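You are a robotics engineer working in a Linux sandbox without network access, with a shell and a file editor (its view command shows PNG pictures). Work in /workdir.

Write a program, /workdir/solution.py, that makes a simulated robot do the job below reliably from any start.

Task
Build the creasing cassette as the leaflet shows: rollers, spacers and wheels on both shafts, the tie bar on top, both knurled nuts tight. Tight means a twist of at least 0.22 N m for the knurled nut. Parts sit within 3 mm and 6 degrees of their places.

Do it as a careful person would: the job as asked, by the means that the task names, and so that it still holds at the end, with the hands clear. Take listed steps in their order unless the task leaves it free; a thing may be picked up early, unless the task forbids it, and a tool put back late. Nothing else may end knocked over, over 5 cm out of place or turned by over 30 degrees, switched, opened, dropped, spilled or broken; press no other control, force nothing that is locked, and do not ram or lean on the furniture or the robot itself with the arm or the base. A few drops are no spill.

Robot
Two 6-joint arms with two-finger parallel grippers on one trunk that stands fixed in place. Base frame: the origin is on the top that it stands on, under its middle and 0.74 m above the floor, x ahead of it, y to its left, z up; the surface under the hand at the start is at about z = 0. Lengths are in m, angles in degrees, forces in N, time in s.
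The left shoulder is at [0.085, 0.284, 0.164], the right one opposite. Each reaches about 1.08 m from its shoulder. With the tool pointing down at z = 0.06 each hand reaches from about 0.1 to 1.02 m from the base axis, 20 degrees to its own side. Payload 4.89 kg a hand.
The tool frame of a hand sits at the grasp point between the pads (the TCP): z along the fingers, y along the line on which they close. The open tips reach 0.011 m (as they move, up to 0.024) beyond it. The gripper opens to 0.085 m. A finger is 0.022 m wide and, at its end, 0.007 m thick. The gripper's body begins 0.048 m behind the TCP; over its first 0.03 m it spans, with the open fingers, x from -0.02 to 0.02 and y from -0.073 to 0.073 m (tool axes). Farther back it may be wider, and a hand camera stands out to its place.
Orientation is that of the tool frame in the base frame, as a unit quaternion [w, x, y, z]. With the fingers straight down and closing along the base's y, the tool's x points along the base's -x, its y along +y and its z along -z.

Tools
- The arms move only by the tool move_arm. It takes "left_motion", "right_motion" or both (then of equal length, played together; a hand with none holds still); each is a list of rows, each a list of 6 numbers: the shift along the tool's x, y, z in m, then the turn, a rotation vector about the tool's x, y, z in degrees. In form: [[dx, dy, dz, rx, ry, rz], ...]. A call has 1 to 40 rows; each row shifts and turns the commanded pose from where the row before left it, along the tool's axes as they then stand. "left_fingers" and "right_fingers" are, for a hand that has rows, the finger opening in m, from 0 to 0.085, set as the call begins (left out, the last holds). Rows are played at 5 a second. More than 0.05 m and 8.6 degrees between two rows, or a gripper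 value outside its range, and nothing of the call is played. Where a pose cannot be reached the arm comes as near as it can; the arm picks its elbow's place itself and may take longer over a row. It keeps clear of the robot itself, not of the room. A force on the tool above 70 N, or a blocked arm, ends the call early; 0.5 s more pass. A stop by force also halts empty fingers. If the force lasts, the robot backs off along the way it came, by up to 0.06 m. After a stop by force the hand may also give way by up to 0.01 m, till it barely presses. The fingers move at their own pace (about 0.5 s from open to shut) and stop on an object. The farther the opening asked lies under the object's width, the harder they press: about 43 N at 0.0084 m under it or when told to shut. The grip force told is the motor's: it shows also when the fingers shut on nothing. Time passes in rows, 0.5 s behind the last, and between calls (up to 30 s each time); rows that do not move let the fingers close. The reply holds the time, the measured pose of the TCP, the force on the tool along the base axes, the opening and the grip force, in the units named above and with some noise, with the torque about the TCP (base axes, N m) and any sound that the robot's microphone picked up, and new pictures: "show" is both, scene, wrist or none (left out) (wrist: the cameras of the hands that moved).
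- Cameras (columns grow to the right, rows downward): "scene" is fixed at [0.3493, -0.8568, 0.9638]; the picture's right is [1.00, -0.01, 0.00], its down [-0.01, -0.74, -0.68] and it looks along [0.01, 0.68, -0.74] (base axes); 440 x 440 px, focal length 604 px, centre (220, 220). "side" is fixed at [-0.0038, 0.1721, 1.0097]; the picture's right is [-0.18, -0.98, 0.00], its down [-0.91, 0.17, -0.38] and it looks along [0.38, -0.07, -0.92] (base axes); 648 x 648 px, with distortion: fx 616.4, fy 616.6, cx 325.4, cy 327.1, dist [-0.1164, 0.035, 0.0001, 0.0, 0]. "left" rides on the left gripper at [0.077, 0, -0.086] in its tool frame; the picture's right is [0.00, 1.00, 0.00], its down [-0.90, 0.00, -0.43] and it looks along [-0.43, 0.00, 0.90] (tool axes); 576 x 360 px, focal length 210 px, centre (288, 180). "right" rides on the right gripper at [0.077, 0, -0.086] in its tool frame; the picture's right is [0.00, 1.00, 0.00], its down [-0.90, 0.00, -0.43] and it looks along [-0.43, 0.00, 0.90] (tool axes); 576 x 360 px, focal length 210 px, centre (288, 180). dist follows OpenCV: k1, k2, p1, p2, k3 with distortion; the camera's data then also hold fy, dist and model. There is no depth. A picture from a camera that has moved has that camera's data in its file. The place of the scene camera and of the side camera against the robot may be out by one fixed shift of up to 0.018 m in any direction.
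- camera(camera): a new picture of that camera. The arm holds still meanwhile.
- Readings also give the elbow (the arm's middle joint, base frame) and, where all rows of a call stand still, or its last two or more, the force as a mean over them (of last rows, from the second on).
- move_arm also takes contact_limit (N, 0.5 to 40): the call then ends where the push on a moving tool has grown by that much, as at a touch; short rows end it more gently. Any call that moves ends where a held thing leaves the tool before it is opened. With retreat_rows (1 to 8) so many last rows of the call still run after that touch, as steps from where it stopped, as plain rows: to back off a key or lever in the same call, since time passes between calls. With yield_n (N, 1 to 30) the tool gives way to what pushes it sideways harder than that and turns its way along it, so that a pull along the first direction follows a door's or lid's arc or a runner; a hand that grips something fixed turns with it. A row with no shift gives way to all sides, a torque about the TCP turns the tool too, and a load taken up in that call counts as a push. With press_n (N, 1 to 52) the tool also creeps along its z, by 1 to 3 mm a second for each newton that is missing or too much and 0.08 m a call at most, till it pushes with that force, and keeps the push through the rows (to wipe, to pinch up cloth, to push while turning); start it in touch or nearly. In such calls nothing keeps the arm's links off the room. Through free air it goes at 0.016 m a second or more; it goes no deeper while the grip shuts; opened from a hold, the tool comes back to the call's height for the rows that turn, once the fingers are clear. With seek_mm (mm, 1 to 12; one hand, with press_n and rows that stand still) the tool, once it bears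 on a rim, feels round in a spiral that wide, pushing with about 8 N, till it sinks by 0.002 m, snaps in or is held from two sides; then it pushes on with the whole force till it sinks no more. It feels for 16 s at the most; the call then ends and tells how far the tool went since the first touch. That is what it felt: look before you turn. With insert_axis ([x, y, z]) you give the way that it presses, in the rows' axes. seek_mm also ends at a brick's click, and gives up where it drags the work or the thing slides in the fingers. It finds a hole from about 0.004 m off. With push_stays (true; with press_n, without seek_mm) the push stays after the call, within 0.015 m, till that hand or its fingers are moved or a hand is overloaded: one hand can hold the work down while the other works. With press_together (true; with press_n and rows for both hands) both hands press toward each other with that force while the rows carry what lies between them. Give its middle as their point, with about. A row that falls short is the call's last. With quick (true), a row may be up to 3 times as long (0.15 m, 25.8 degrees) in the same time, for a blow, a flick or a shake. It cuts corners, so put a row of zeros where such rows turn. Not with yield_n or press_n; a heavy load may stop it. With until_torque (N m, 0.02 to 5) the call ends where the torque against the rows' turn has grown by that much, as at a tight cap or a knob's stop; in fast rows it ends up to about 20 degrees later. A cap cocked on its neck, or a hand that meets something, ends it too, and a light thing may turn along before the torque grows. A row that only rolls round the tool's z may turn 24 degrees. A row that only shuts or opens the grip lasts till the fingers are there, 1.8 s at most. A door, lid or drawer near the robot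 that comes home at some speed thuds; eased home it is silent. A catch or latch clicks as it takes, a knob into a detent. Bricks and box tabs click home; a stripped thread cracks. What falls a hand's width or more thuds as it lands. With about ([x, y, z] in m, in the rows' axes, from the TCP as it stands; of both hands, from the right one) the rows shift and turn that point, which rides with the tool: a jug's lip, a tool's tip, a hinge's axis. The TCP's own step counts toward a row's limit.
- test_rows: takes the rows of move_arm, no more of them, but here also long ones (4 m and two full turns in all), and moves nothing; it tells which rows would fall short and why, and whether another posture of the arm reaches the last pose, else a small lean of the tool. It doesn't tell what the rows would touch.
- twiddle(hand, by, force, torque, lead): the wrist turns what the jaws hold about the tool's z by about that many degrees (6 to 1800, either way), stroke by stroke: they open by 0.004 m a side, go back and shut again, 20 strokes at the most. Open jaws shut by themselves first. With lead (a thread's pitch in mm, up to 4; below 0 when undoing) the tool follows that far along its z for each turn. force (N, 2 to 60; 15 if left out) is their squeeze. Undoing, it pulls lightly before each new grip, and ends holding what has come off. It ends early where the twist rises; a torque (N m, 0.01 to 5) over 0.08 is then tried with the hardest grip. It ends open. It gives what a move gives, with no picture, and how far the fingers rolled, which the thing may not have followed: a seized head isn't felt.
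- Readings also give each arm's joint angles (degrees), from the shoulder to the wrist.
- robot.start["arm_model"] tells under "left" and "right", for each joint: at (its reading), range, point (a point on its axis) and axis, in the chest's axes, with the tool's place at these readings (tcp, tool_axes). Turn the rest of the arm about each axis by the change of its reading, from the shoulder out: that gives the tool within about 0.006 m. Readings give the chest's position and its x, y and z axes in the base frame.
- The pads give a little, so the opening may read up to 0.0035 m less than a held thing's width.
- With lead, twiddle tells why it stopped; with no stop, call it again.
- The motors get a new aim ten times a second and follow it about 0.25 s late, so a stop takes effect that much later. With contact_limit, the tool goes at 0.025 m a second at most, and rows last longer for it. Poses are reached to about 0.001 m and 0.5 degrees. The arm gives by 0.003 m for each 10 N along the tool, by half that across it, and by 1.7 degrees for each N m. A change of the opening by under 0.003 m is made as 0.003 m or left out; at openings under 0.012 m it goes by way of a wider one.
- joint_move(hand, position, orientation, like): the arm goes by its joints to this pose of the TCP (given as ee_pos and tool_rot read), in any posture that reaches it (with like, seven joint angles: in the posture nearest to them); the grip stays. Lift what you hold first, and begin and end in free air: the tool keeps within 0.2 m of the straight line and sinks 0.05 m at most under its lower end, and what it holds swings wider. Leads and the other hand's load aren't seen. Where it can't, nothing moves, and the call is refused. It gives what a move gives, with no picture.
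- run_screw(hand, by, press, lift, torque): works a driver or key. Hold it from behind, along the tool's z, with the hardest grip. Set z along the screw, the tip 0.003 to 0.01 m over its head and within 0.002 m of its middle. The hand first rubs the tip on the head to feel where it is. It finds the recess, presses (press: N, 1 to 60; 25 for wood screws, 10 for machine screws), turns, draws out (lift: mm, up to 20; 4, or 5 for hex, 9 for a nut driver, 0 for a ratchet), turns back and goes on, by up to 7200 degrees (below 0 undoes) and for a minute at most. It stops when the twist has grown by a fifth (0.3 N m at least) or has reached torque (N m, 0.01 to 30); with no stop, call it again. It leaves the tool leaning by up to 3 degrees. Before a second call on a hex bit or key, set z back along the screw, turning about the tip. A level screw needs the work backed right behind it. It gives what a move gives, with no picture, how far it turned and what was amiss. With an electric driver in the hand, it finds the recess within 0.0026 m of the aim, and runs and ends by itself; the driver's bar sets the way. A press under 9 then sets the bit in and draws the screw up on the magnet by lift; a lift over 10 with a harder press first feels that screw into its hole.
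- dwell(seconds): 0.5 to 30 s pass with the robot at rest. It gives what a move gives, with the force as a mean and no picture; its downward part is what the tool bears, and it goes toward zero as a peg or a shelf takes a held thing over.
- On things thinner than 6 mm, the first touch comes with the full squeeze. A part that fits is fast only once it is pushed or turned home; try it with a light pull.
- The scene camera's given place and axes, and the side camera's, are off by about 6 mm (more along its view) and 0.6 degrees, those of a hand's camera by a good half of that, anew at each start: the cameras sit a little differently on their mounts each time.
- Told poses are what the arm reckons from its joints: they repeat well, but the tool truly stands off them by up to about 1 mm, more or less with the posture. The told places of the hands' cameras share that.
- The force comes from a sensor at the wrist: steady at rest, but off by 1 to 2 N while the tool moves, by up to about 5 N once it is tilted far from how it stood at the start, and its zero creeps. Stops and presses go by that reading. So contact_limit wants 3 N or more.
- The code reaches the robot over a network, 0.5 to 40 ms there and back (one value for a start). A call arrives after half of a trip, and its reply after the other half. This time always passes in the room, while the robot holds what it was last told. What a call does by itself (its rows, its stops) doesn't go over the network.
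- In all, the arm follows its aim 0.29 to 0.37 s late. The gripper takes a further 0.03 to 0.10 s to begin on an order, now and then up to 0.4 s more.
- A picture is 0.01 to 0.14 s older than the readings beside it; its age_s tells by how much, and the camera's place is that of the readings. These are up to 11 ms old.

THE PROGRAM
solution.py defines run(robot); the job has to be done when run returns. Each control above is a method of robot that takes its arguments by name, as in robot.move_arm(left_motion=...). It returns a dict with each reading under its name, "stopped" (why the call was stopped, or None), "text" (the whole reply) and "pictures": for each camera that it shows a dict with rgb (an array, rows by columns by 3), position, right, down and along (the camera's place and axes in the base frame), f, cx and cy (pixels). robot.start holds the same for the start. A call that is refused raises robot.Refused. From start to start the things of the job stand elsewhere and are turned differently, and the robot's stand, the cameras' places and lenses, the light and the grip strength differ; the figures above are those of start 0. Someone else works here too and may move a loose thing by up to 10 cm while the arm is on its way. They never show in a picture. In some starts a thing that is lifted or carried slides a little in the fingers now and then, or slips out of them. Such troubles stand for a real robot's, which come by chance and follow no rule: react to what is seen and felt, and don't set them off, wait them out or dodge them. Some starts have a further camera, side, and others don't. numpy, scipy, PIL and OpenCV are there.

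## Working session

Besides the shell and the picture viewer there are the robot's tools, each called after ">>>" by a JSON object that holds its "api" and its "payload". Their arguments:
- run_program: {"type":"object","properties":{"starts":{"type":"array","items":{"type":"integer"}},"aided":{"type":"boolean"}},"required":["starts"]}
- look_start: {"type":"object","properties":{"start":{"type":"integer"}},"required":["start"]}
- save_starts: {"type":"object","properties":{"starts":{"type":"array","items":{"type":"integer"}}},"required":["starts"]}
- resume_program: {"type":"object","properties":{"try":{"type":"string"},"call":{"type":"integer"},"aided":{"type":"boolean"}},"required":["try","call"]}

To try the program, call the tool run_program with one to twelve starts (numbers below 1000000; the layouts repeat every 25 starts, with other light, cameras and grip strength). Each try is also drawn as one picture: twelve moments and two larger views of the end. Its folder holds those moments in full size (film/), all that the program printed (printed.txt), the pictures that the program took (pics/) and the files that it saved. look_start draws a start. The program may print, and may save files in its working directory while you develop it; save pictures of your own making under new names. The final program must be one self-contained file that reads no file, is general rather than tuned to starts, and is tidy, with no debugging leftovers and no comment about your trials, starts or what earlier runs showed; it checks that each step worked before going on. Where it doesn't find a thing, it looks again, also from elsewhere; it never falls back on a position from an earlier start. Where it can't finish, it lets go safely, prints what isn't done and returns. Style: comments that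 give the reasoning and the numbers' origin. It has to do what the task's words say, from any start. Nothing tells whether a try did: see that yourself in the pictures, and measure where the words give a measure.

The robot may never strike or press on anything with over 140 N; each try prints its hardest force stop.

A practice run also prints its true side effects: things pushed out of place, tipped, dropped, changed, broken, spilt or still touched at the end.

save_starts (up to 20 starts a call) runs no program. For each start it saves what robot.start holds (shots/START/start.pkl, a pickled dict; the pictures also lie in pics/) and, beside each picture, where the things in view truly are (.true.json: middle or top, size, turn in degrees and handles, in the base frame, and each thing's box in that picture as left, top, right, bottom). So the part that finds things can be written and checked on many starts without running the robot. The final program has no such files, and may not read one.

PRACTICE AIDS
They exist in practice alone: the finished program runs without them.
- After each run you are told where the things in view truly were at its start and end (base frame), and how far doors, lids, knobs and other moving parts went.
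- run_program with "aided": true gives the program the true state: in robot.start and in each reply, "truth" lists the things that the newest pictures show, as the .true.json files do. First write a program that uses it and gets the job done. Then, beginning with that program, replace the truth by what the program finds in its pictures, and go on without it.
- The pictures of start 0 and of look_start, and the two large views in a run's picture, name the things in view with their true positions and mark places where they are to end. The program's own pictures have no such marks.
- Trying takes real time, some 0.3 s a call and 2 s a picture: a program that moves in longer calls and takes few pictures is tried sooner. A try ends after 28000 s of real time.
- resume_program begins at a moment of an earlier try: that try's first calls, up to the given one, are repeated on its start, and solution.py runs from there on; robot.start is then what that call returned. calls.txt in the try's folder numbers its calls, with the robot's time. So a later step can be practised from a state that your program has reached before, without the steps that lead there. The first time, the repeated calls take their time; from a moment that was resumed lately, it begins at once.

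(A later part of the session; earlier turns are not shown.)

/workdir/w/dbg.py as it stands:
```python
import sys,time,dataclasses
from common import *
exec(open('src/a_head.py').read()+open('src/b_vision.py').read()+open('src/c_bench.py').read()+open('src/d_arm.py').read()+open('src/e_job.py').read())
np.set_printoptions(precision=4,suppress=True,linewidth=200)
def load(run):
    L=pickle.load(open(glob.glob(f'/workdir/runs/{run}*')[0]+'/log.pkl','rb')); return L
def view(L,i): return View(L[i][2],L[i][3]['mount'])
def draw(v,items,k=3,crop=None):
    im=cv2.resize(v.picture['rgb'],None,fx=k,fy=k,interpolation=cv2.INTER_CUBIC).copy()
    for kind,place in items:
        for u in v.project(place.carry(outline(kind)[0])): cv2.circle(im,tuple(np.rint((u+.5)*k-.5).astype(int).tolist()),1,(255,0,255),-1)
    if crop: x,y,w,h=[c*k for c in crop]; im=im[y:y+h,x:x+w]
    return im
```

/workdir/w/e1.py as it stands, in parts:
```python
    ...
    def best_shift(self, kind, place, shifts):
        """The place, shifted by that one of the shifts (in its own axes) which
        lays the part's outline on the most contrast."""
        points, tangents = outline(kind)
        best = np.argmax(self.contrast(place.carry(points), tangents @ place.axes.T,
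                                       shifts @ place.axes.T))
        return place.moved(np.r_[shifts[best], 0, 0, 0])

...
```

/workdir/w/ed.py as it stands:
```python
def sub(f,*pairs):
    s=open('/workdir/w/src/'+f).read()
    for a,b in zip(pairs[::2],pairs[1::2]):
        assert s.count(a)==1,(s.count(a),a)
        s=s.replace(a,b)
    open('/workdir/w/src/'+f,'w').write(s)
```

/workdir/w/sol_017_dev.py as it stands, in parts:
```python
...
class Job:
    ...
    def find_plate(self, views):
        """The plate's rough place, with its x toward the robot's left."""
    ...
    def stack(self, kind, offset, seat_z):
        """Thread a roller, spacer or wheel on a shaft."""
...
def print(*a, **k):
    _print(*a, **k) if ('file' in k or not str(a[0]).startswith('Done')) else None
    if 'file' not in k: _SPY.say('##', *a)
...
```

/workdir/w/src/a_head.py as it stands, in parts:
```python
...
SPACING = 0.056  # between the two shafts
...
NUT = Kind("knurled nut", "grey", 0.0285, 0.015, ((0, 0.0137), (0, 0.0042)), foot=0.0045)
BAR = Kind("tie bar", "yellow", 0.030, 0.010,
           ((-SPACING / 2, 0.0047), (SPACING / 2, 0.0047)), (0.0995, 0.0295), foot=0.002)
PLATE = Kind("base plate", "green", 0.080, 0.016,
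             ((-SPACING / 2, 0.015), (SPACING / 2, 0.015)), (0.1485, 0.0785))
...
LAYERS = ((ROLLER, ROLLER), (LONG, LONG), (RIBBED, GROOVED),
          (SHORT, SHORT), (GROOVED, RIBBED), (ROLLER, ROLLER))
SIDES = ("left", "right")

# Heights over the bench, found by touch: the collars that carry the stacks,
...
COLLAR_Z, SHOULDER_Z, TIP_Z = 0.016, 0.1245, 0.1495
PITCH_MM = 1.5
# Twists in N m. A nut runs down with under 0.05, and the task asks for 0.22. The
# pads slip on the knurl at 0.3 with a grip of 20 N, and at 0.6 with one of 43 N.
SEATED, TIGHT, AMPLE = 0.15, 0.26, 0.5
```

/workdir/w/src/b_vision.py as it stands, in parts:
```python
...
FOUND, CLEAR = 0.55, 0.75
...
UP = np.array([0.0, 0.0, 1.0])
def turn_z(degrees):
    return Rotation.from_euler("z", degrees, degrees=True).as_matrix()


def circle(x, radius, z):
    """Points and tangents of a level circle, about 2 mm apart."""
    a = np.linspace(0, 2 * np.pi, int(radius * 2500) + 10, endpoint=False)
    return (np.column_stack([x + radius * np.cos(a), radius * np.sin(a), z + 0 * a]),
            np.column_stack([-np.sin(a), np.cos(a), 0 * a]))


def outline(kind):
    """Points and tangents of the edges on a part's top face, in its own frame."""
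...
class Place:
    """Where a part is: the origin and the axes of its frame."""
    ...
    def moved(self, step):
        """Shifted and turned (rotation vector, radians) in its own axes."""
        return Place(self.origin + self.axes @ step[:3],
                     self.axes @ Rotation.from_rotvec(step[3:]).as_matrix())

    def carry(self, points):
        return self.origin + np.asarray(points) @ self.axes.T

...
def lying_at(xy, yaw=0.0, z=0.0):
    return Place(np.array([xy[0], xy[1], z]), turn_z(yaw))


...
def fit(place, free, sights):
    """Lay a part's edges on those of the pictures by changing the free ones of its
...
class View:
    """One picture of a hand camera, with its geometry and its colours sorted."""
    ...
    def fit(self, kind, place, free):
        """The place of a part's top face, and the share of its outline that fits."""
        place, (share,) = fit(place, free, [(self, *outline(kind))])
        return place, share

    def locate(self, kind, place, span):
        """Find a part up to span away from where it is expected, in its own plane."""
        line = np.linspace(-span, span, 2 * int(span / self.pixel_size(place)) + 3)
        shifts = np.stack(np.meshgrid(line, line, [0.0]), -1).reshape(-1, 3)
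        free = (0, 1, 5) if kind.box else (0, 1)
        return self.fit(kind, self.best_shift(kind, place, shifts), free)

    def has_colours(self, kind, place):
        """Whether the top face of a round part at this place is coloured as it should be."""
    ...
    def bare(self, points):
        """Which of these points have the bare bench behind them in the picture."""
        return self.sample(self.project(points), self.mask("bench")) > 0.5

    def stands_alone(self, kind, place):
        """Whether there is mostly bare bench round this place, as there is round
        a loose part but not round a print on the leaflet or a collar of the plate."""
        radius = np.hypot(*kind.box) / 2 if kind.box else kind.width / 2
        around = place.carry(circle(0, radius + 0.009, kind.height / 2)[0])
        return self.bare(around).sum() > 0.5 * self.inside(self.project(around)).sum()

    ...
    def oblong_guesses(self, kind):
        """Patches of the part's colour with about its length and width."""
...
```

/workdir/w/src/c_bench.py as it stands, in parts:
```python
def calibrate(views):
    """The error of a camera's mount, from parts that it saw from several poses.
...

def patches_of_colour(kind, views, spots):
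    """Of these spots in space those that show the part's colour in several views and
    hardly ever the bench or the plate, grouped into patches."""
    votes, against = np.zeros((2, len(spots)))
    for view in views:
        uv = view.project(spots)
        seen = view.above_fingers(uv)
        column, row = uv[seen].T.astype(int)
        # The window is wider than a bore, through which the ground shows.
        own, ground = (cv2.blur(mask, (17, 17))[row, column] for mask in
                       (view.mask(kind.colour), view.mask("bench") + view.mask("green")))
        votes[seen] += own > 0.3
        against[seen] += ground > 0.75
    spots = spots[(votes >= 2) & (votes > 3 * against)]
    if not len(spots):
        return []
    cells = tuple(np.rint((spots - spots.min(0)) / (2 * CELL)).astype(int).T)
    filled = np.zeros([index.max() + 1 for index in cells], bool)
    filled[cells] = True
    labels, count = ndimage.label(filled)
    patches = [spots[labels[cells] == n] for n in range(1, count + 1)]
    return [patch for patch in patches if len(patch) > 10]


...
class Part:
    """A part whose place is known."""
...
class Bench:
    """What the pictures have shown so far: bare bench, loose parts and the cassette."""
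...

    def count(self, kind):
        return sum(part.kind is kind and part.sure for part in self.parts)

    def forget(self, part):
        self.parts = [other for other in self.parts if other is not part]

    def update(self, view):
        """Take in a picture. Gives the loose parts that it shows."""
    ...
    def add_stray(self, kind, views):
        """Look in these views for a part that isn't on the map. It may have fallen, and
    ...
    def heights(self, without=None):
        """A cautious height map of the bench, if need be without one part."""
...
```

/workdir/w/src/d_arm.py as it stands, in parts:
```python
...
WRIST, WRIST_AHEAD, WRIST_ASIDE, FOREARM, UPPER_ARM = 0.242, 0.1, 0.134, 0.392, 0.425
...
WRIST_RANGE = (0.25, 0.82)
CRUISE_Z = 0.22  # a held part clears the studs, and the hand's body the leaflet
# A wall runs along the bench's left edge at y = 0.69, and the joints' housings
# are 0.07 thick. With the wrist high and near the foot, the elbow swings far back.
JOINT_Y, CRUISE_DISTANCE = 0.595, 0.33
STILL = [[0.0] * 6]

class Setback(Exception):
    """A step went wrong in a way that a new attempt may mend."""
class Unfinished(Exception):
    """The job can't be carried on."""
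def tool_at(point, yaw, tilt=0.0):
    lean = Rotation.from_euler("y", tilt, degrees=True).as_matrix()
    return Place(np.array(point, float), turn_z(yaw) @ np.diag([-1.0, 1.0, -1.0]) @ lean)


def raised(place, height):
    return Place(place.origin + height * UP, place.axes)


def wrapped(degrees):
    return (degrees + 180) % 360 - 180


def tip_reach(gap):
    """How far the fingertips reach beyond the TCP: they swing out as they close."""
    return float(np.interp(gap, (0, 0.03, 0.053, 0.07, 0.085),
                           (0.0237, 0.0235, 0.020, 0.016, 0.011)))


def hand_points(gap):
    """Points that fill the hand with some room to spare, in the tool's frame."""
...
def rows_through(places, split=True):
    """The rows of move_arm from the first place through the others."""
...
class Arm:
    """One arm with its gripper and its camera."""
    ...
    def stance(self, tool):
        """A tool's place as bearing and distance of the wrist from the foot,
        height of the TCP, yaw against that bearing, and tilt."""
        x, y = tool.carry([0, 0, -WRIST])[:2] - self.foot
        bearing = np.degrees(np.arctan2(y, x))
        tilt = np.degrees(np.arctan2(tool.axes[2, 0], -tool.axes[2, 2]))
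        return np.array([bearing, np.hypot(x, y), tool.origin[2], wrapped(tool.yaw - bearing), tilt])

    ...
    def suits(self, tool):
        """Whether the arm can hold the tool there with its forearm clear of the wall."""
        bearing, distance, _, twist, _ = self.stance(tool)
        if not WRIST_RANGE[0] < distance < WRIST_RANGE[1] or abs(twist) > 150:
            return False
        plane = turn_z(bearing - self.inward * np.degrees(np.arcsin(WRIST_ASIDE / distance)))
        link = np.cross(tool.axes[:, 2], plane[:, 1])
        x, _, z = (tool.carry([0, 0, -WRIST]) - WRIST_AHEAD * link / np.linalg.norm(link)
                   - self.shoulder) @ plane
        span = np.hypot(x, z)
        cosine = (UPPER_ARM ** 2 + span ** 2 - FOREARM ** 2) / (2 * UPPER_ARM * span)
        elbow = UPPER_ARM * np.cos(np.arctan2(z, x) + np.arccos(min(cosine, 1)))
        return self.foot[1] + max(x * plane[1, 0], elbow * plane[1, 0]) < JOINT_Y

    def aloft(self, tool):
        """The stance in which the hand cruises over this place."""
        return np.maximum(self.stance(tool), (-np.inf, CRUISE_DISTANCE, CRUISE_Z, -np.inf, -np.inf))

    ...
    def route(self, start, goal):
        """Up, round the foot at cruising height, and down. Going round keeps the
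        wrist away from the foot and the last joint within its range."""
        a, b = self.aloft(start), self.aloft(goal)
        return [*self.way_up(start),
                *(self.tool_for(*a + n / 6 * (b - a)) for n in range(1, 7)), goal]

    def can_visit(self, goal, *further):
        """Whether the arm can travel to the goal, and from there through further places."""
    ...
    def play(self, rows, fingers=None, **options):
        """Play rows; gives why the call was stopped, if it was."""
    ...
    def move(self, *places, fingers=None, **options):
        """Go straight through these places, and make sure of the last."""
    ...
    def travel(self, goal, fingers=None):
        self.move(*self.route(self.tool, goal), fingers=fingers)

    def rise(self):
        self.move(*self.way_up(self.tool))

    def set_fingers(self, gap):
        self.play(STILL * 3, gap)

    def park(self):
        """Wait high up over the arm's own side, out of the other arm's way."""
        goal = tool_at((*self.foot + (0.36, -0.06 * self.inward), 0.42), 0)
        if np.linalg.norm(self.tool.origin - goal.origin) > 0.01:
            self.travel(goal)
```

```bash
cd /workdir/w && cat > t7.py <<'EOF'
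from dbg import *
import re
res=[]
for d in sorted(glob.glob('/workdir/runs/017_*')):
    L=pickle.load(open(d+'/log.pkl','rb')); tr=open(d+'/trace.txt').read()
    pl={h:lying_at(np.array(m.split(),float)[:2],float(y)) for h,m,y in re.findall(r'(right|left) mount \[.*?\] plate \[(.*?)\] (\S+)',tr)}
    idx=[i for i,l in enumerate(L) if l[0]=='stack/view']; n=0; z=COLLAR_Z; out=[]
    for layer in LAYERS:
        for kind,off in zip(layer,(SPACING/2,-SPACING/2)):
            if n>=len(idx): break
            i=idx[n]; n+=1; v=view(L,i); P=pl[L[i][1]]
            seat=Place(P.carry([off,0,z]),P.axes)
            sh=np.arange(-0.03,SHOULDER_Z+0.004-z,0.001)[:,None]*UP
            p=v.best_shift(kind,seat,sh); q,s=v.fit(kind,p,(0,1)); q2,s2=v.locate(kind,seat,0.001)
            res.append((kind.name,(p.origin[2]-z)*1000,s,s2,np.linalg.norm(q2.origin-seat.origin)*1000,d[-7:],i))
        z+=layer[0].height
for k in set(r[0] for r in res):
    a=np.array([r[1:5] for r in res if r[0]==k]); print(k,len(a),'dz',np.sort(a[:,0]).round()[[0,1,2,-3,-2,-1]],'share',np.sort(a[:,1]).round(2)[[0,1,2,-1]],'seat share',np.sort(a[:,2]).round(2)[[0,1,2,-1]],'off',a[:,3].max().round(1))
EOF
python3 t7.py
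```

```text
long spacer 22 dz [-26.  -3.  -2.   2.   2.   3.] share [0.6  0.63 0.63 0.79] seat share [0.59 0.63 0.64 0.79] off 1.4
rubber pull roller 43 dz [-4. -3. -3.  3.  3.  3.] share [0.71 0.72 0.72 0.99] seat share [0.71 0.72 0.74 0.98] off 1.7
grooved creasing wheel 22 dz [-3. -2. -2.  2.  2.  2.] share [0.64 0.69 0.71 0.85] seat share [0.67 0.68 0.75 0.84] off 1.8
ribbed creasing wheel 22 dz [-2. -1. -1.  4.  5.  5.] share [0.56 0.57 0.57 0.81] seat share [0.51 0.56 0.56 0.77] off 1.7
short spacer 22 dz [-4. -3. -3.  1.  1.  4.] share [0.56 0.58 0.59 0.79] seat share [0.65 0.66 0.67 0.77] off 1.9
```

```bash
cd /workdir/w && cat > t7.py <<'EOF'
from dbg import *
import re
res=[]
for d in sorted(glob.glob('/workdir/runs/017_*')):
    L=pickle.load(open(d+'/log.pkl','rb')); tr=open(d+'/trace.txt').read()
    pl={h:lying_at(np.array(m.split(),float)[:2],float(y)) for h,m,y in re.findall(r'(right|left) mount \[.*?\] plate \[(.*?)\] (\S+)',tr)}
    idx=[i for i,l in enumerate(L) if l[0]=='stack/view']; n=0; z=COLLAR_Z; out=[]
    for layer in LAYERS:
        for kind,off in zip(layer,(SPACING/2,-SPACING/2)):
            if n>=len(idx): break
            i=idx[n]; n+=1; v=view(L,i); P=pl[L[i][1]]
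            def chk(kind,off,z):
                seat=Place(P.carry([off,0,z]),P.axes); q,s=v.locate(kind,seat,0.001)
                return s*(np.linalg.norm(q.origin-seat.origin)<0.003), v.has_colours(kind,q)
            a=chk(kind,off,z); b=chk(layer[1],-SPACING/2,z) if off>0 else (0,0); c=chk(kind,off,z-0.012)
            res.append((kind.name,*a,b[0],b[0]*b[1],c[0]))
        z+=layer[0].height
for k in set(r[0] for r in res):
    a=np.array([r[1:] for r in res if r[0]==k],float); print(k,len(a),'true',np.sort(a[:,0]).round(2)[:3],'col',a[:,1].mean().round(2),'missing',np.sort(a[:,2]).round(2)[-3:],np.sort(a[:,3]).round(2)[-3:],'12 high',np.sort(a[:,4]).round(2)[-3:])
EOF
python3 t7.py
```

```text
long spacer 22 true [0.59 0.63 0.64] col 1.0 missing [0.7  0.75 0.81] [0. 0. 0.] 12 high [0.52 0.54 0.55]
grooved creasing wheel 22 true [0.67 0.68 0.75] col 1.0 missing [0.61 0.61 0.61] [0. 0. 0.] 12 high [0.46 0.47 0.48]
ribbed creasing wheel 22 true [0.51 0.56 0.56] col 1.0 missing [0.35 0.36 0.38] [0.28 0.31 0.38] 12 high [0.43 0.44 0.49]
short spacer 22 true [0.65 0.66 0.67] col 1.0 missing [0.4  0.42 0.43] [0. 0. 0.] 12 high [0.49 0.52 0.53]
rubber pull roller 43 true [0.71 0.72 0.74] col 1.0 missing [0.41 0.42 0.48] [0. 0. 0.] 12 high [0.56 0.61 0.63]
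```

```bash
cd /workdir/w && cat > e2.py <<'EOF'
from ed import sub
sub('d_arm.py',
'''# A wall runs along the bench's left edge at y = 0.69, and the joints' housings
# are 0.07 thick. With the wrist high and near the foot, the elbow swings far back.
JOINT_Y, CRUISE_DISTANCE = 0.595, 0.33
''',
'''# Walls stand at the bench's far and left edges (x = 0.75, y = 0.69). The joints'
# housings are 0.07 thick, so their centres stay within these limits.
JOINT_LIMITS = (0.66, 0.595)
CRUISE_DISTANCE = 0.33  # with the raised wrist any nearer, the elbow swings far back
''',
'''with its forearm clear of the wall."""''','''with its joints clear of the walls."""''',
'''        link = np.cross(tool.axes[:, 2], plane[:, 1])
        x, _, z = (tool.carry([0, 0, -WRIST]) - WRIST_AHEAD * link / np.linalg.norm(link)
                   - self.shoulder) @ plane
''',
'''        wrist, link = tool.carry([0, 0, -WRIST]), np.cross(tool.axes[:, 2], plane[:, 1])
        x, _, z = (wrist - WRIST_AHEAD * link / np.linalg.norm(link) - self.shoulder) @ plane
''',
'''        return self.foot[1] + max(x * plane[1, 0], elbow * plane[1, 0]) < JOINT_Y
''',
'''        joints = np.array([wrist[:2], *(self.foot + np.outer((x, elbow), plane[:2, 0]))])
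        return bool(np.all(joints < JOINT_LIMITS))
''')
sub('a_head.py','''SIDES = ("left", "right")
''','''SIDES = {"left": SPACING / 2, "right": -SPACING / 2}  # the shafts' offsets along the plate
KIT = Counter([*sum(LAYERS, ()), BAR, NUT, NUT])
''','''PITCH_MM = 1.5
''','''NUT_Z = SHOULDER_Z + BAR.height
PITCH = 0.0015
''')
sub('c_bench.py','''    def count(self, kind):
        return sum(part.kind is kind and part.sure for part in self.parts)
''','''    def has_all(self, kind):
        """Whether every part of this kind is accounted for."""
        return sum(part.kind is kind and part.sure for part in self.parts + self.built) >= KIT[kind]
''')
EOF
python3 e2.py && cat > src/e_job.py <<'EOF'
# ---------------------------------------------------------------- the job

# Where each arm looks from, as (bearing toward the middle, distance of the TCP
# from its foot, tilt). Leaning back, the camera sees the bench next to the foot.
SURVEY = ((15, 0.50, 5), (-15, 0.30, 28), (25, 0.28, 28), (65, 0.32, 25), (50, 0.55, 5))
SEARCH = ((40, 0.45, 15), (-5, 0.52, 10), (80, 0.30, 30), (5, 0.22, 35), (50, 0.20, 35))
SURVEY_Z = 0.24
# Views of one spot from all sides, as (the TCP's offset ahead and aside, tilt).
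AROUND = ((-0.02, 0, 0), (0.06, -0.15, 10), (0.13, -0.09, 35), (0.18, 0, 35),
          (0.13, 0.09, 35), (0.06, 0.15, 10))
TILTS = (-25, -15, 0, 15, 25, 35, 45, 55)
LOOK_UP = 0.06    # the last look at a part is from this far above the grip
SQUEEZE = 0.010   # asking this much under a part's width gives the full grip
SPARE = 0.016     # the jaws open this much wider than a part
TOUCH = 8.0       # well above the force sensor's error in motion
ATTEMPTS = 10


def nearest_tilt(tilt):
    """The tilt next to this one at which the hand and its camera clear the bench."""
    return float(np.clip(tilt, -15, 55))


@dataclass
class Grasp:
    """One way to pick up a part. Next to an arm's foot only a leaning hand gets
    there, and the tie bar may have to be taken near an end or askew."""
    arm: Arm
    part: Part
    turn: float   # the tool's yaw against the part's
    tilt: float
    along: float  # from the part's middle, along its x

    @property
    def skew(self):
        """How far the closing jaws will turn the part about the vertical."""
        return wrapped(2 * self.turn) / 2 if self.part.kind.box else 0.0

    @property
    def lean(self):
        """How far the part leans along with the hand's tilt, and toward a jaw."""
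        x, y, z = self.part.place.axes[:, 2] @ turn_z(self.part.place.yaw + self.turn)
        return np.degrees([np.arctan2(x, z), np.arcsin(min(abs(y), 1))])

    @property
    def level_at(self):
        """The tilt of the hand at which the held part is level, either face up."""
        return (self.tilt - self.lean[0] + 70) % 180 - 70

    @property
    def plain(self):
        """Whether the part can go on the shafts as it is held."""
        return not (self.tilt or self.along or self.skew or self.part.astray)

    @property
    def opening(self):
        kind, skew = self.part.kind, np.radians(abs(self.skew))
        return (kind.width / np.cos(skew) + 0.022 * np.tan(skew)
                + kind.height * np.sin(np.radians(self.lean[1])) + SPARE)

    @property
    def point(self):
        return self.part.centre + self.along * self.part.place.axes[:, 0]

    @property
    def tool(self):
        """The pads, 0.012 back from their ends, straddle the point, with their
        lowest corners just clear of the part's underside."""
        kind, tilt = self.part.kind, np.radians(abs(self.tilt))
        height = kind.foot - kind.height / 2 + 0.012 * np.cos(tilt) + 0.011 * np.sin(tilt)
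        pads = tool_at(self.point + height * UP, self.part.place.yaw + self.turn, self.tilt)
        return Place(pads.carry([0, 0, 0.012 - tip_reach(kind.width)]), pads.axes)

    @property
    def lookout(self):
        """Drawn back and up to where the camera sees the part ahead of the fingers."""
        tool = self.tool
        back = tool.carry([0, 0, -LOOK_UP])
        return Place(np.array([*back[:2], tool.origin[2] + LOOK_UP]), tool.axes)

    def clearance(self, room):
        points, tool = hand_points(self.opening), self.tool
        return room(np.vstack([place.carry(points)
                               for place in (tool, raised(tool, 0.035), self.lookout)]))

    def hold(self):
        """The jaws centre the part on their line and turn it square to the tool."""
        tool, kind = self.arm.tool, self.part.kind
        centre = self.point + turn_z(self.skew) @ (self.part.centre - self.point)
        axes = tool_at(UP, 0, self.level_at).axes.T
        origin = (centre - tool.origin) @ tool.axes * (1, 0, 1) - kind.height / 2 * axes[:, 2]
        return Hold(kind, Place(origin, axes), self.level_at)


@dataclass
class Hold:
    """A part in the fingers."""
    kind: Kind
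    seat: Place      # its place in the tool's frame
    level_at: float  # the tilt of the hand at which it is level

    def place(self, tool):
        return Place(tool.carry(self.seat.origin), tool.axes @ self.seat.axes)

    def tool_for(self, point, yaw):
        """Where the tool has to be for the part's underside to be at this point."""
        axes = tool_at(point, yaw, nearest_tilt(self.level_at)).axes
        return Place(np.array(point) - axes @ self.seat.origin, axes)


class Job:
    def __init__(self, robot):
        self.robot = robot
        self.arms = [Arm(robot, "right"), Arm(robot, "left")]
        self.arm = self.arms[0]  # the one at work
        self.bench = Bench()
        self.hold = None
        self.failed = []      # grasps that went wrong
        self.lost_at = None   # where a part last went missing

    def call_in(self, arm):
        """Let this arm work: the other one makes room."""
        for other in self.arms:
            if other is not arm:
                other.park()
        self.arm = arm

    def over_plate(self, offset, z, turn=0.0):
        """A point over the plate, and the yaw for working there: the jaws close across
        the plate, so that no finger comes between the two stacks, and the camera is
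        on the arm's own side."""
        plate = self.arm.plate
        return plate.carry([offset, 0, z]), plate.yaw - 90 + 90 * self.arm.inward + turn

    # ------------------------------------------------------------ looking round

    @staticmethod
    def sweep(arm, table):
        return [tool_at((*arm.foot + turn_z(arm.inward * bearing)[:2, 0] * distance, SURVEY_Z),
                        arm.inward * bearing, tilt) for bearing, distance, tilt in table]

    def around(self, arm, spot):
        x, y = spot[:2] - arm.foot
        frame, room = lying_at(spot, np.degrees(np.arctan2(y, x)), CRUISE_Z), self.bench.room()
        places = [tool_at(frame.carry([ahead, aside, 0]), frame.yaw, tilt)
                  for ahead, aside, tilt in AROUND]
        return [place for place in places if room(place.carry(hand_points(0.085))) > 0.01]

    def views_from(self, arm, places):
        self.call_in(arm)
        views = []
        for place in places:
            if arm.can_visit(place):
                arm.travel(place, fingers=0.085)
                views.append(arm.view())
        return views

    def survey(self):
        """Look over the bench and the plate with both hands, calibrate, and map."""
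        views = {arm: [] for arm in self.arms}
        for table in (SURVEY, SEARCH):
            for arm in self.arms:
                views[arm] += self.views_from(arm, self.sweep(arm, table))
                arm.mount = calibrate(views[arm])
            rough = find_plate(sum(views.values(), []))
            if rough:
                break
        else:
            raise Unfinished("the base plate is nowhere in sight")
        for arm in reversed(self.arms):
            self.call_in(arm)
            arm.plate = rough
            # Opposite yaws over one spot tell a shift of the camera from one of the plate.
            turns = ((-170, 0.19, 0), (-90, 0.19, 0), (0, 0.24, 10), (0, 0.19, 0))
            close = self.views_from(arm, [tool_at(*self.over_plate(0, z, arm.inward * turn), tilt)
                                          for turn, z, tilt in turns])
            views[arm] += close
            arm.mount = calibrate(views[arm])
            fits = [view.locate(PLATE, rough, 0.02) for view in close]
            fits = [(*place.origin[:2], place.yaw) for place, share in fits if share > 0.45]
            if not fits:
                raise Setback(f"the {arm.hand} camera can't make out the plate")
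            x, y, yaw = np.median(fits, axis=0)
            arm.plate = lying_at((x, y), yaw)
        self.bench.built = [Part(PLATE, self.arm.plate)]
        for view in sum(views.values(), []):
            self.bench.update(view)

    def search(self, kind, success):
        """Look for parts of this kind until success() holds, and give its value: first
        round the spot where one went missing, then over the whole bench."""
        rounds = [(arm, self.sweep(arm, table)) for table in (SURVEY, SEARCH) for arm in self.arms]
        if self.lost_at is not None:
            arms = sorted(self.arms, key=lambda arm: arm is not self.arm)
            rounds = [(arm, self.around(arm, self.lost_at)) for arm in arms] + rounds
            self.lost_at = None
        views = []
        for arm, places in rounds:
            if result := success():
                return result
            fresh = self.views_from(arm, places)
            views += fresh
            if self.bench.has_all(kind) or not self.bench.add_stray(kind, views):
                for view in fresh:
                    self.bench.update(view)
        return success()

    def miss(self, part, words):
        """Strike a part off the map. Gives the setback, after which it is searched for."""
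        self.bench.forget(part)
        self.lost_at = part.centre
        return Setback(f"the {part.kind.name} {words}")

    # ------------------------------------------------------------ taking a part

    def grasps(self, part):
        """The ways to take this part that leave room for the hand, each with its cost."""
        room = self.bench.room(without=part)
        ways = (product(np.add.outer((0, 180), (0, 20, -20, 40, -40)).flat, (0, 0.03, -0.03))
                if part.kind.box else product(range(-180, 180, 15), [0]))
        for arm, (turn, along), tilt in product(self.arms, ways, TILTS):
            grasp = Grasp(arm, part, turn, tilt, along)
            # The jaws square a part up, and one set down aslant falls flat, within limits.
            aslant = abs(grasp.level_at - nearest_tilt(grasp.level_at))
            sideways = grasp.lean[1] * (not part.kind.box)
            if aslant > 36 or sideways > 12 or not arm.suits(grasp.tool):
                continue
            clearance = grasp.clearance(room)
            if clearance < 0.003:
                continue
            _, distance, _, twist, _ = arm.stance(grasp.tool)
            failures = sum(other.arm is arm and other.tilt == tilt
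                           and np.linalg.norm(other.point - grasp.point) < 0.02
                           and abs(wrapped(other.tool.yaw - grasp.tool.yaw)) < 40
                           for other in self.failed)
            # In rough order of weight: a doubtful part, a part that is in the way (a gain),
            # a way that has failed, having to set the part down again, tight room, a long
            # reach, a turned wrist.
            yield (10 * (not part.sure) - 8 * part.astray + 4 * failures + 2 * (not grasp.plain)
                   + abs(tilt) / 30 + (aslant + sideways + abs(grasp.skew)) / 20 + 20 * abs(along)
                   + 200 * max(0.018 - clearance, 0) + 3 * abs(distance - 0.4)
                   + abs(twist) / 200), grasp

    def plan(self, kind):
        """The most comfortable grasp of any part of this kind that an arm can make."""
        options = [option for part in self.bench.parts if part.kind is kind and part.evidence > 0.15
                   for option in self.grasps(part)]
        tried = Counter()
        for _, grasp in sorted(options, key=lambda option: option[0]):
            arm = grasp.arm
            other_foot = next(other.foot for other in self.arms if other is not arm)
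            tried[arm, grasp.part, grasp.tilt] += 1
            if (tried[arm, grasp.part, grasp.tilt] > 15  # no use to ask about every yaw
                    or np.linalg.norm(grasp.point[:2] - other_foot) < WRIST_RANGE[0]):
                continue
            self.call_in(arm)
            if arm.can_visit(grasp.lookout, raised(grasp.tool, 0.035), grasp.tool,
                             *arm.route(grasp.tool, tool_at(*self.over_plate(0, CRUISE_Z)))):
                return grasp
        return None

    def take(self, kind):
        """Pick up a part of this kind; gives the grasp."""
        grasp = self.search(kind, lambda: self.plan(kind))
        if not grasp:
            raise Unfinished(f"no {kind.name} can be found within reach")
        arm, part = grasp.arm, grasp.part
        self.failed.append(grasp)  # until it has worked
        arm.travel(grasp.lookout, fingers=grasp.opening)
        # Somebody may have moved the part meanwhile. One that lies aslant may not
        # show its face from here: it is enough that its spot isn't bare.
        seen = self.bench.update(arm.view())
        if part not in (self.bench.parts if part.astray else seen):
            self.failed.pop()
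            raise self.miss(part, "isn't where it was")
        if grasp.clearance(self.bench.room(without=part)) < 0.002:
            raise Setback(f"there is no room for the fingers beside the {kind.name}")
        arm.move(raised(grasp.tool, 0.035))
        try:
            arm.move(grasp.tool, contact_limit=TOUCH)
        except Setback:
            raise self.miss(part, "or something else was in the fingers' way") from None
        arm.set_fingers(kind.width - SQUEEZE)
        if not self.grips(kind, 0.008 if part.astray else 0.002):
            arm.set_fingers(grasp.opening)
            raise self.miss(part, "wasn't caught by the jaws")
        self.failed.pop()
        self.bench.forget(part)
        self.hold = grasp.hold()
        return grasp

    def grips(self, kind, over=0.002):
        """The pads give by up to 0.0035, so a held part reads that much narrower."""
        return -0.005 < self.arm.gap - kind.width < over

    def inspect(self):
        """Measure in a picture how the part sits in the fingers."""
        hold, view, tool = self.hold, self.arm.view(), self.arm.tool
        if not self.grips(hold.kind):
            raise Setback(f"the {hold.kind.name} isn't held as it should be")
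        expected = hold.place(tool)
        place, share = view.locate(hold.kind, expected, 0.003)
        if share < 0.65 or np.linalg.norm(place.origin - expected.origin) > 0.002:
            # It has slid between the pads, or turned about their line. Its depth then
            # has to come from its size in the picture, which is less exact.
            line = np.arange(-0.015, 0.0151, 0.0005)
            shifts = np.stack(np.meshgrid(line, [0.0], line), -1).reshape(-1, 3)
            place, share = view.fit(hold.kind, view.best_shift(hold.kind, expected, shifts),
                                    (0, 1, 2, 4))
            if share < FOUND or place.axes[2, 2] < np.cos(np.radians(4)):
                raise Setback(f"the {hold.kind.name} has tipped in the fingers")
        hold.seat.origin = (place.origin - tool.origin) @ tool.axes * (1, 0, 1)

    def set_down(self):
        """Put the held part on a free spot where the hand can take it upright."""
        hold, arm, room = self.hold, self.arm, self.bench.room()
        hand = hand_points(hold.kind.width + SPARE)
        body = np.vstack([circle(0, 0.6 * hold.kind.width, 0)[0], [[0, 0, 0]],
                          outline(hold.kind)[0] * (1.15, 1.15, 0)])
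        options = []
        for bearing, distance in product(range(-10, 75, 3), np.arange(0.29, 0.52, 0.015)):
            spot = lying_at(arm.foot + turn_z(arm.inward * bearing)[:2, 0] * distance,
                            arm.inward * bearing)
            tool = hold.tool_for(spot.origin, spot.yaw)
            clearance = room(np.vstack([spot.carry(body), tool.carry(hand)]))
            away = np.linalg.norm(spot.origin[:2] - arm.tool.origin[:2])
            if clearance > 0.004 and arm.suits(tool):
                options.append((away - 20 * min(clearance, 0.03), spot, tool))
        for _, spot, tool in sorted(options, key=lambda option: option[0])[:30]:
            if arm.can_visit(raised(tool, 0.045), tool):
                break
        else:
            raise Unfinished(f"there is no free spot for the {hold.kind.name}")
        arm.travel(raised(tool, 0.045))
        arm.play(rows_through([arm.tool, raised(tool, -0.001)]) + STILL, contact_limit=TOUCH)
        self.let_go()
        self.bench.parts.append(Part(hold.kind, spot))
        arm.rise()

    def let_go(self):
        self.arm.set_fingers(self.hold.kind.width + SPARE)
        self.hold = None

    # ------------------------------------------------------------ building

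    def add(self, kind, offset, z):
        """Put a part in its place: at this offset along the plate, at this height."""
        self.search(kind, lambda: self.bench.has_all(kind))
        goal = Part(kind, self.bench.built[0].place.moved(np.array([offset, 0, z, 0, 0, 0])))
        fallen = [part for part in self.bench.parts
                  if part.kind is kind and np.linalg.norm(part.centre - goal.centre) < 0.004]
        if fallen:  # it slipped out right over its shaft
            self.bench.forget(fallen[0])
        else:
            while not self.take(kind).plain:
                self.set_down()
            self.arm.travel(self.hold.tool_for(*self.over_plate(offset, TIP_Z + 0.035)))
            self.inspect()
            self.arm.move(self.hold.tool_for(*self.over_plate(offset, TIP_Z + 0.005)))
            {BAR: self.lay_on, NUT: self.screw_on}.get(kind, self.thread_on)(offset)
            if not self.sits(kind, offset, z):
                raise self.miss(goal, "can't be seen in its place")
        self.bench.built.append(goal)

    def feel_on(self, width_mm):
        """Press down lightly and feel round for the hole. Gives the part's height."""
        self.arm.play(STILL * 3, press_n=TOUCH, seek_mm=width_mm)
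        if not self.grips(self.hold.kind):
            raise Setback(f"the {self.hold.kind.name} has left the fingers")
        return self.hold.place(self.arm.tool).origin[2]

    def thread_on(self, offset):
        """Thread a roller, spacer or wheel on the shaft under it."""
        # The bore clears the stud by 0.004 all round, but the shaft by only a few tenths.
        self.arm.move(self.hold.tool_for(*self.over_plate(offset, SHOULDER_Z + 0.003)),
                      contact_limit=TOUCH)
        if self.feel_on(4) > SHOULDER_Z - 0.012:
            raise Setback(f"the {self.hold.kind.name} didn't go on the shaft")
        # The hand can go no deeper than its palm on the stud: the part slides the rest.
        self.let_go()

    def lay_on(self, _):
        """Lay the tie bar over both studs."""
        if abs(self.feel_on(4) - SHOULDER_Z) > 0.004:
            raise Setback("the tie bar didn't go down over the studs")
        self.let_go()

    def screw_on(self, offset):
        """Start a nut on its stud and run it down until it bears on the tie bar."""
        arm, z = self.arm, self.feel_on(3)
        if z > TIP_Z - 0.003:
            raise Setback("the nut didn't go on the stud")
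        hold, self.hold = self.hold, None
        for _ in range(6):
            # One turn more than the thread seems to have left, with the hand following.
            arm.twiddle(by=min(360 * ((z - NUT_Z) / PITCH + 1), 1800), lead=1000 * PITCH,
                        torque=SEATED)
            z = max(z - PITCH * arm.reply["fingers rolled"] / 360, NUT_Z)
            if arm.gap < NUT.width:
                self.lost_at = arm.tool.origin
                raise Setback("the nut has come off the stud")
            if arm.reply["stopped"] and z < NUT_Z + 0.004:
                return
            # The hand follows the thread only roughly: set it back at the nut's height.
            arm.move(raised(arm.tool, z + NUT.foot + tip_reach(NUT.width) - arm.tool.origin[2]))
        arm.twiddle(by=-1800, lead=-1000 * PITCH)
        self.hold = hold
        raise Setback("the nut doesn't run down")

    def sits(self, kind, offset, z):
        """Draw the open hand up, and see that the part is at this height and no higher."""
        arm = self.arm
        arm.move(raised(arm.tool, max(0.19, z + 0.075) - arm.tool.origin[2]), fingers=0.085)
        view = arm.view()
        self.bench.update(view)
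        shares = []
        for height in (z, *np.arange(z + 0.012, SHOULDER_Z, 0.004)):
            expected = arm.plate.moved(np.array([offset, 0, height, 0, 0, 0]))
            place, share = view.locate(kind, expected, 0.001)
            shares.append(share * (np.linalg.norm(place.origin - expected.origin) < 0.003
                                   and (kind is BAR or view.has_colours(kind, place))))
        # The shaft hides some of the outline, so less of it fits than on the bench.
        return shares[0] > max(0.45, max(shares) - 0.05)

    def tighten(self, offset):
        """Twist a nut with the full grip until the wrist has felt it tight three times.

        A stroke passes one whole flat of the knurl (30 degrees), and is brisk, since
        the pads creep and hold less in a slow one."""
        arm = self.arm
        grip = tool_at(*self.over_plate(offset, NUT_Z + NUT.foot + tip_reach(NUT.width), 20))
        arm.travel(raised(grip, 0.025), fingers=NUT.width + SPARE)
        tight = 0
        for _ in range(12):
            arm.move(grip, contact_limit=TOUCH)
            zero = arm.twist
            arm.set_fingers(0)
            if not self.grips(NUT):
                break
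            stopped = arm.play([[0, 0, 0, 0, 0, 8.0]] * 5, until_torque=AMPLE)
            tight += "torque grew" in (stopped or "") or arm.twist - zero > TIGHT
            arm.set_fingers(NUT.width + SPARE)
            if tight == 3:
                return arm.rise()
        arm.set_fingers(NUT.width + SPARE)
        raise Setback("the nut doesn't come tight")

    # ------------------------------------------------------------ the whole

    def recover(self):
        """Get back to empty hands, high up, after a setback."""
        if self.hold and self.arm.gap > self.hold.kind.width - SQUEEZE + 0.002:
            self.set_down()
        elif self.hold:
            self.lost_at, self.hold = self.arm.tool.origin, None
        self.arm.rise()

    def attempt(self, step, *arguments):
        for n in range(ATTEMPTS):
            try:
                if n:
                    self.recover()
                return step(*arguments)
            except (Setback, self.robot.Refused) as setback:
                print(f"Trying again: {setback}")
        raise Unfinished("a step failed again and again")

    def steps(self):
        """The leaflet's steps, as (words, method, arguments)."""
        steps, z = [("survey of the bench", self.survey, ())], COLLAR_Z
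        for layer in LAYERS:
            steps += [(f"{kind.name} on the {side} shaft", self.add, (kind, offset, z))
                      for kind, (side, offset) in zip(layer, SIDES.items())]
            z += layer[0].height
        return [*steps, ("tie bar on top", self.add, (BAR, 0, SHOULDER_Z)),
                *((f"{side} nut on", self.add, (NUT, x, NUT_Z)) for side, x in SIDES.items()),
                *((f"{side} nut tight", self.tighten, (x,)) for side, x in SIDES.items())]

    def clear_hands(self):
        """Put down what is still held, and draw both hands back."""
        self.recover()
        for arm in self.arms:
            arm.park()


def run(robot):
    job = Job(robot)
    steps = job.steps()
    try:
        while steps:
            words, step, arguments = steps[0]
            job.attempt(step, *arguments)
            print(f"Done: {words}")
            steps.pop(0)
    except Unfinished as reason:
        print(f"Stopped, as {reason}. Not done: " + ", ".join(words for words, *_ in steps))
    try:
        job.attempt(job.clear_hands)
    except Unfinished as reason:
        print(f"The hands aren't clear, as {reason}.")
EOF
cat > e3.py <<'EOF'
from ed import sub
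sub('d_arm.py','''    def park(self):
''','''    def twiddle(self, **arguments):
        self.reply = self.robot.twiddle(hand=self.hand, **{k: float(v) for k, v in arguments.items()})

    def park(self):
''')
sub('c_bench.py','''def patches_of_colour(''','''def find_plate(views):
    """The plate's rough place, with its x toward the robot's left, or None."""
    fits = [(view, *view.locate(PLATE, guess, 0.010))
            for view in views for guess in view.oblong_guesses(PLATE)]
    # Size and colour say most here: from afar the shafts hide much of the outline.
    fits = [(share, place) for view, place, share in fits
            if share > 0.25 and view.stands_alone(PLATE, place)]
    if not fits:
        return None
    place = max(fits, key=lambda item: item[0])[1]
    return lying_at(place.origin, place.yaw % 180)


def patches_of_colour(''')
EOF
python3 e3.py && cat > dev.py <<'EOF'


# ================= DEV ONLY
import pickle as _pk, traceback as _tb, time as _tm
np.set_printoptions(precision=4, suppress=True, linewidth=200)
_LOG = []; _STRAYS = []
class _Spy:
    def __init__(s, r): s._r = r; s.n = 0; s.out = open('trace.txt', 'w'); s.tag = ''
    def say(s, *a): print(*a, file=s.out, flush=True)
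    def __getattr__(s, name):
        f = getattr(s._r, name)
        if name in ('start', 'Refused'): return f
        def g(**k):
            s.n += 1
            who = [x.name for x in _tb.extract_stack()[:-1] if x.name not in ('g', 'play', 'w', '<module>', 'run', '_run', 'attempt', '_run_code', '_run_module_as_main', '<lambda>')][-4:]
            r = f(**k)
            if name == 'camera':
                c = k['camera']; _LOG.append(('/'.join(who[-2:]), c, r['pictures'][c], {'mount': _JOB.arms[c == 'left'].mount, 'tool': (_JOB.arms[c == 'left'].tool.origin, _JOB.arms[c == 'left'].tool.axes), 'truth': r.get('truth')}))
                s.say(s.n, 'PIC', len(_LOG) - 1, c, '/'.join(who))
            elif name == 'test_rows':
                if not r['text'].startswith('every'): s.say(s.n, 'TEST', list(k)[0], r['text'][28:130].replace('\n', ' '))
            else:
                h = k.get('hand') or ('left' if 'left_motion' in k else 'right')
                o = {a: (len(b) if 'motion' in a else round(b, 4) if isinstance(b, float) else b) for a, b in k.items()}
                extra = [l for l in r['text'].split('\n') if 'sound' in l or 'rolled' in l or 'heard' in l or 'microph' in l]
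                s.say(s.n, '/'.join(who), list(o.values()), 't', r['clock'], r[h + '_ee_pos'], 'F', r[h + '_wrist_force'], 'T', r[h + '_wrist_torque'][2], 'gap', r[h + '_finger_gap'], r[h + '_grip_force'], (r['stopped'] or '').split('; the commanded')[0], extra or '')
            return r
        return g
def _wrap(cls, name, show):
    f = getattr(cls, name)
    def w(self, *a, **k):
        r = f(self, *a, **k); _SPY.say('   >>', name, show(self, r, *a)); return r
    setattr(cls, name, w)
def _pp(p): return f'{p.kind.name} {p.centre} lean {np.degrees(np.arccos(min(1, abs(p.place.axes[2, 2])))):.0f}'
_wrap(Job, 'survey', lambda j, r: '\n'.join([f'{a.hand} mount {a.mount} plate {a.plate.origin} {a.plate.yaw:.2f}' for a in j.arms] + [f'      {p.kind.name} {p.place.origin} {p.evidence:.2f}' for p in j.bench.parts]))
_wrap(Job, 'plan', lambda j, g, k: g and f'{g.arm.hand} {_pp(g.part)} turn {g.turn:.0f} tilt {g.tilt} level_at {g.level_at:.0f} along {g.along} clear {g.clearance(j.bench.room(g.part)):.4f}')
_wrap(Job, 'take', lambda j, g, k: f'seat {j.hold.seat.origin}')
_wrap(Job, 'inspect', lambda j, r: f'seat {j.hold.seat.origin}')
_wrap(Job, 'feel_on', lambda j, r, *a: f'{j.arm.hand} {j.hold.kind.name} on plate {(j.hold.place(j.arm.tool).origin - j.arm.plate.origin) @ j.arm.plate.axes}')
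_as = Bench.add_stray
def _add_stray(b, kind, views):
    pk = lambda ps: [(p.kind.name, p.place.origin, p.place.axes, p.evidence) for p in ps]
    rec = dict(kind=kind.name, bare=np.packbits(b.bare), parts=pk(b.parts), built=pk(b.built), views=[next(i for i, l in enumerate(_LOG) if l[2] is v.picture) for v in views])
    t = _tm.time(); r = _as(b, kind, views); _STRAYS.append(rec)
    _SPY.say('   >> add_stray', len(_STRAYS) - 1, kind.name, len(views), 'views', f'{_tm.time() - t:.0f}s', r and _pp(b.parts[-1])); return r
Bench.add_stray = _add_stray
_init = Job.__init__
def _i(self, robot):
    global _JOB
    _JOB = self; _init(self, robot)
Job.__init__ = _i
_print = print
def print(*a, **k):
    _print(*a, **k) if ('file' in k or not str(a[0]).startswith(('Done', 'Trying'))) else None
    if 'file' not in k: _SPY.say('##', *a)
_run = run
def run(robot):
    global _SPY
    _SPY = _Spy(robot); t0 = _tm.time()
    try: _run(_SPY)
    finally:
        _pk.dump(_LOG, open('log.pkl', 'wb')); _pk.dump(_STRAYS, open('strays.pkl', 'wb'))
        try: _pk.dump({'bare': _JOB.bench.bare, 'h': _JOB.bench.heights()}, open('map.pkl', 'wb'))
        except Exception: pass
        _print('calls', _SPY.n, 'pics', len(_LOG), 'real', round(_tm.time() - t0))
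EOF
cat > inject.py <<'EOF'

# ---- injected drops: the first carry of each step lets go over a chosen spot
_RNG = None; _DROPPED = set()
_insp = Job.take
def _take(j, kind):
    global _RNG
    g = _insp(j, kind)
    _RNG = _RNG or np.random.default_rng(int(abs(j.robot.start['right_ee_pos'][0]) * 1e4) + SEED)
    step = len(j.bench.built)
    if g.plain and step not in _DROPPED:
        _DROPPED.add(step)
        if _RNG.random() < RATE:
            arm = j.arm; mode = _RNG.choice(MODES)
            for _ in range(30):
                if mode == 'part' and j.bench.parts:
                    p = j.bench.parts[_RNG.integers(len(j.bench.parts))]; xy = p.centre[:2] + _RNG.normal(0, 0.015, 2)
                elif mode == 'shaft': xy = arm.plate.carry([list(SIDES.values())[(step - 1 - (step > 13)) % 2] * (kind is not BAR), 0, 0])[:2] + _RNG.normal(0, 0.0015, 2)
                elif mode == 'plate': xy = arm.plate.carry([*_RNG.uniform(-1, 1, 2) * (0.09, 0.06), 0])[:2]
                else: xy = arm.foot + turn_z(arm.inward * _RNG.uniform(0, 60))[:2, 0] * _RNG.uniform(0.3, 0.42)
                d = xy - arm.foot
                t = tool_at((*xy, 0.19 if mode == 'shaft' else 0.22), j.over_plate(0, 0)[1] if mode == 'shaft' else np.degrees(np.arctan2(d[1], d[0])), _RNG.uniform(20, 55) if mode == 'free' else 0)
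                if np.linalg.norm(d) > 0.27 and arm.can_visit(t): break
            else: return g
            arm.travel(t); arm.set_fingers(kind.width + 0.012); arm.set_fingers(kind.width - SQUEEZE)
            _SPY.say('   >> INJECT', mode, kind.name, xy)
            raise Setback('injected drop')
    return g
Job.take = _take
EOF
cat > build.sh <<'EOF'
#!/bin/sh
# build.sh [dev] ["python settings for injected drops"]
cd /workdir/w
cat src/a_head.py src/b_vision.py src/c_bench.py src/d_arm.py src/e_job.py > ../solution.py
[ "$1" = dev ] && cat dev.py >> ../solution.py
[ -n "$2" ] && { echo "$2" >> ../solution.py; cat inject.py >> ../solution.py; }
python3 -c "import ast;ast.parse(open('/workdir/solution.py').read())" && wc -l ../solution.py
EOF
./build.sh dev; python3 -m pyflakes ../solution.py 2>/dev/null | head
cat > t8.py <<'EOF'
from dbg import *
import re
# plate finding after sweep-only calibration; sits() false alarms
for s in (3,4,6):
    L=load(f'017_start{s}'); V=[View(l[2],np.zeros(6)) for l in L[:8]]
    t=time.time(); calibrate(V[:4]); calibrate(V[4:]); p=find_plate(V); print(s,p.origin,p.yaw,round(time.time()-t,1))
class R: 
    Refused=Exception
    start=start(11)
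job=Job(R)
for arm in job.arms: print(arm.hand,[arm.suits(p) and arm.suits(arm.tool_for(*arm.aloft(p))) for t in (SURVEY,SEARCH) for p in job.sweep(arm,t)])
bad=0;n=0
for d in sorted(glob.glob('/workdir/runs/017_*')):
    L=pickle.load(open(d+'/log.pkl','rb')); tr=open(d+'/trace.txt').read()
    pl={h:lying_at(np.array(m.split(),float)[:2],float(y)) for h,m,y in re.findall(r'(right|left) mount \[.*?\] plate \[(.*?)\] (\S+)',tr)}
    idx=[i for i,l in enumerate(L) if l[0]=='stack/view']
    for i,(w,_,(kind,off,z)) in zip(idx,job.steps()[1:]):
        v=view(L,i); a=job.arm; a.plate=pl[L[i][1]]; a.move=lambda *x,**k:0; a.view=lambda:v; job.bench.update=lambda v:0
        n+=1
        if not job.sits(kind,off,z): print('false alarm',d[-8:],i,w)
        if z>0.03 and job.sits(kind,off,z-0.014): bad+=1
print(n,'missed high',bad)
EOF
python3 t8.py
```

```text
1360 ../solution.py
3 [0.3744 0.0902 0.    ] 89.8820967671421 7.2
4 [0.3744 0.0906 0.    ] 89.93629553447263 7.4
6 [0.3752 0.0908 0.    ] 89.98819968523554 8.4
right [True, True, True, True, True, True, True, True, True, True]
left [True, True, True, True, True, True, True, True, True, True]
131 missed high 0
```

```bash
cd /workdir/w
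./build.sh dev "SEED=1;RATE=.45;MODES=['part','part','plate','shaft','free']"
```

```text
1389 ../solution.py
```

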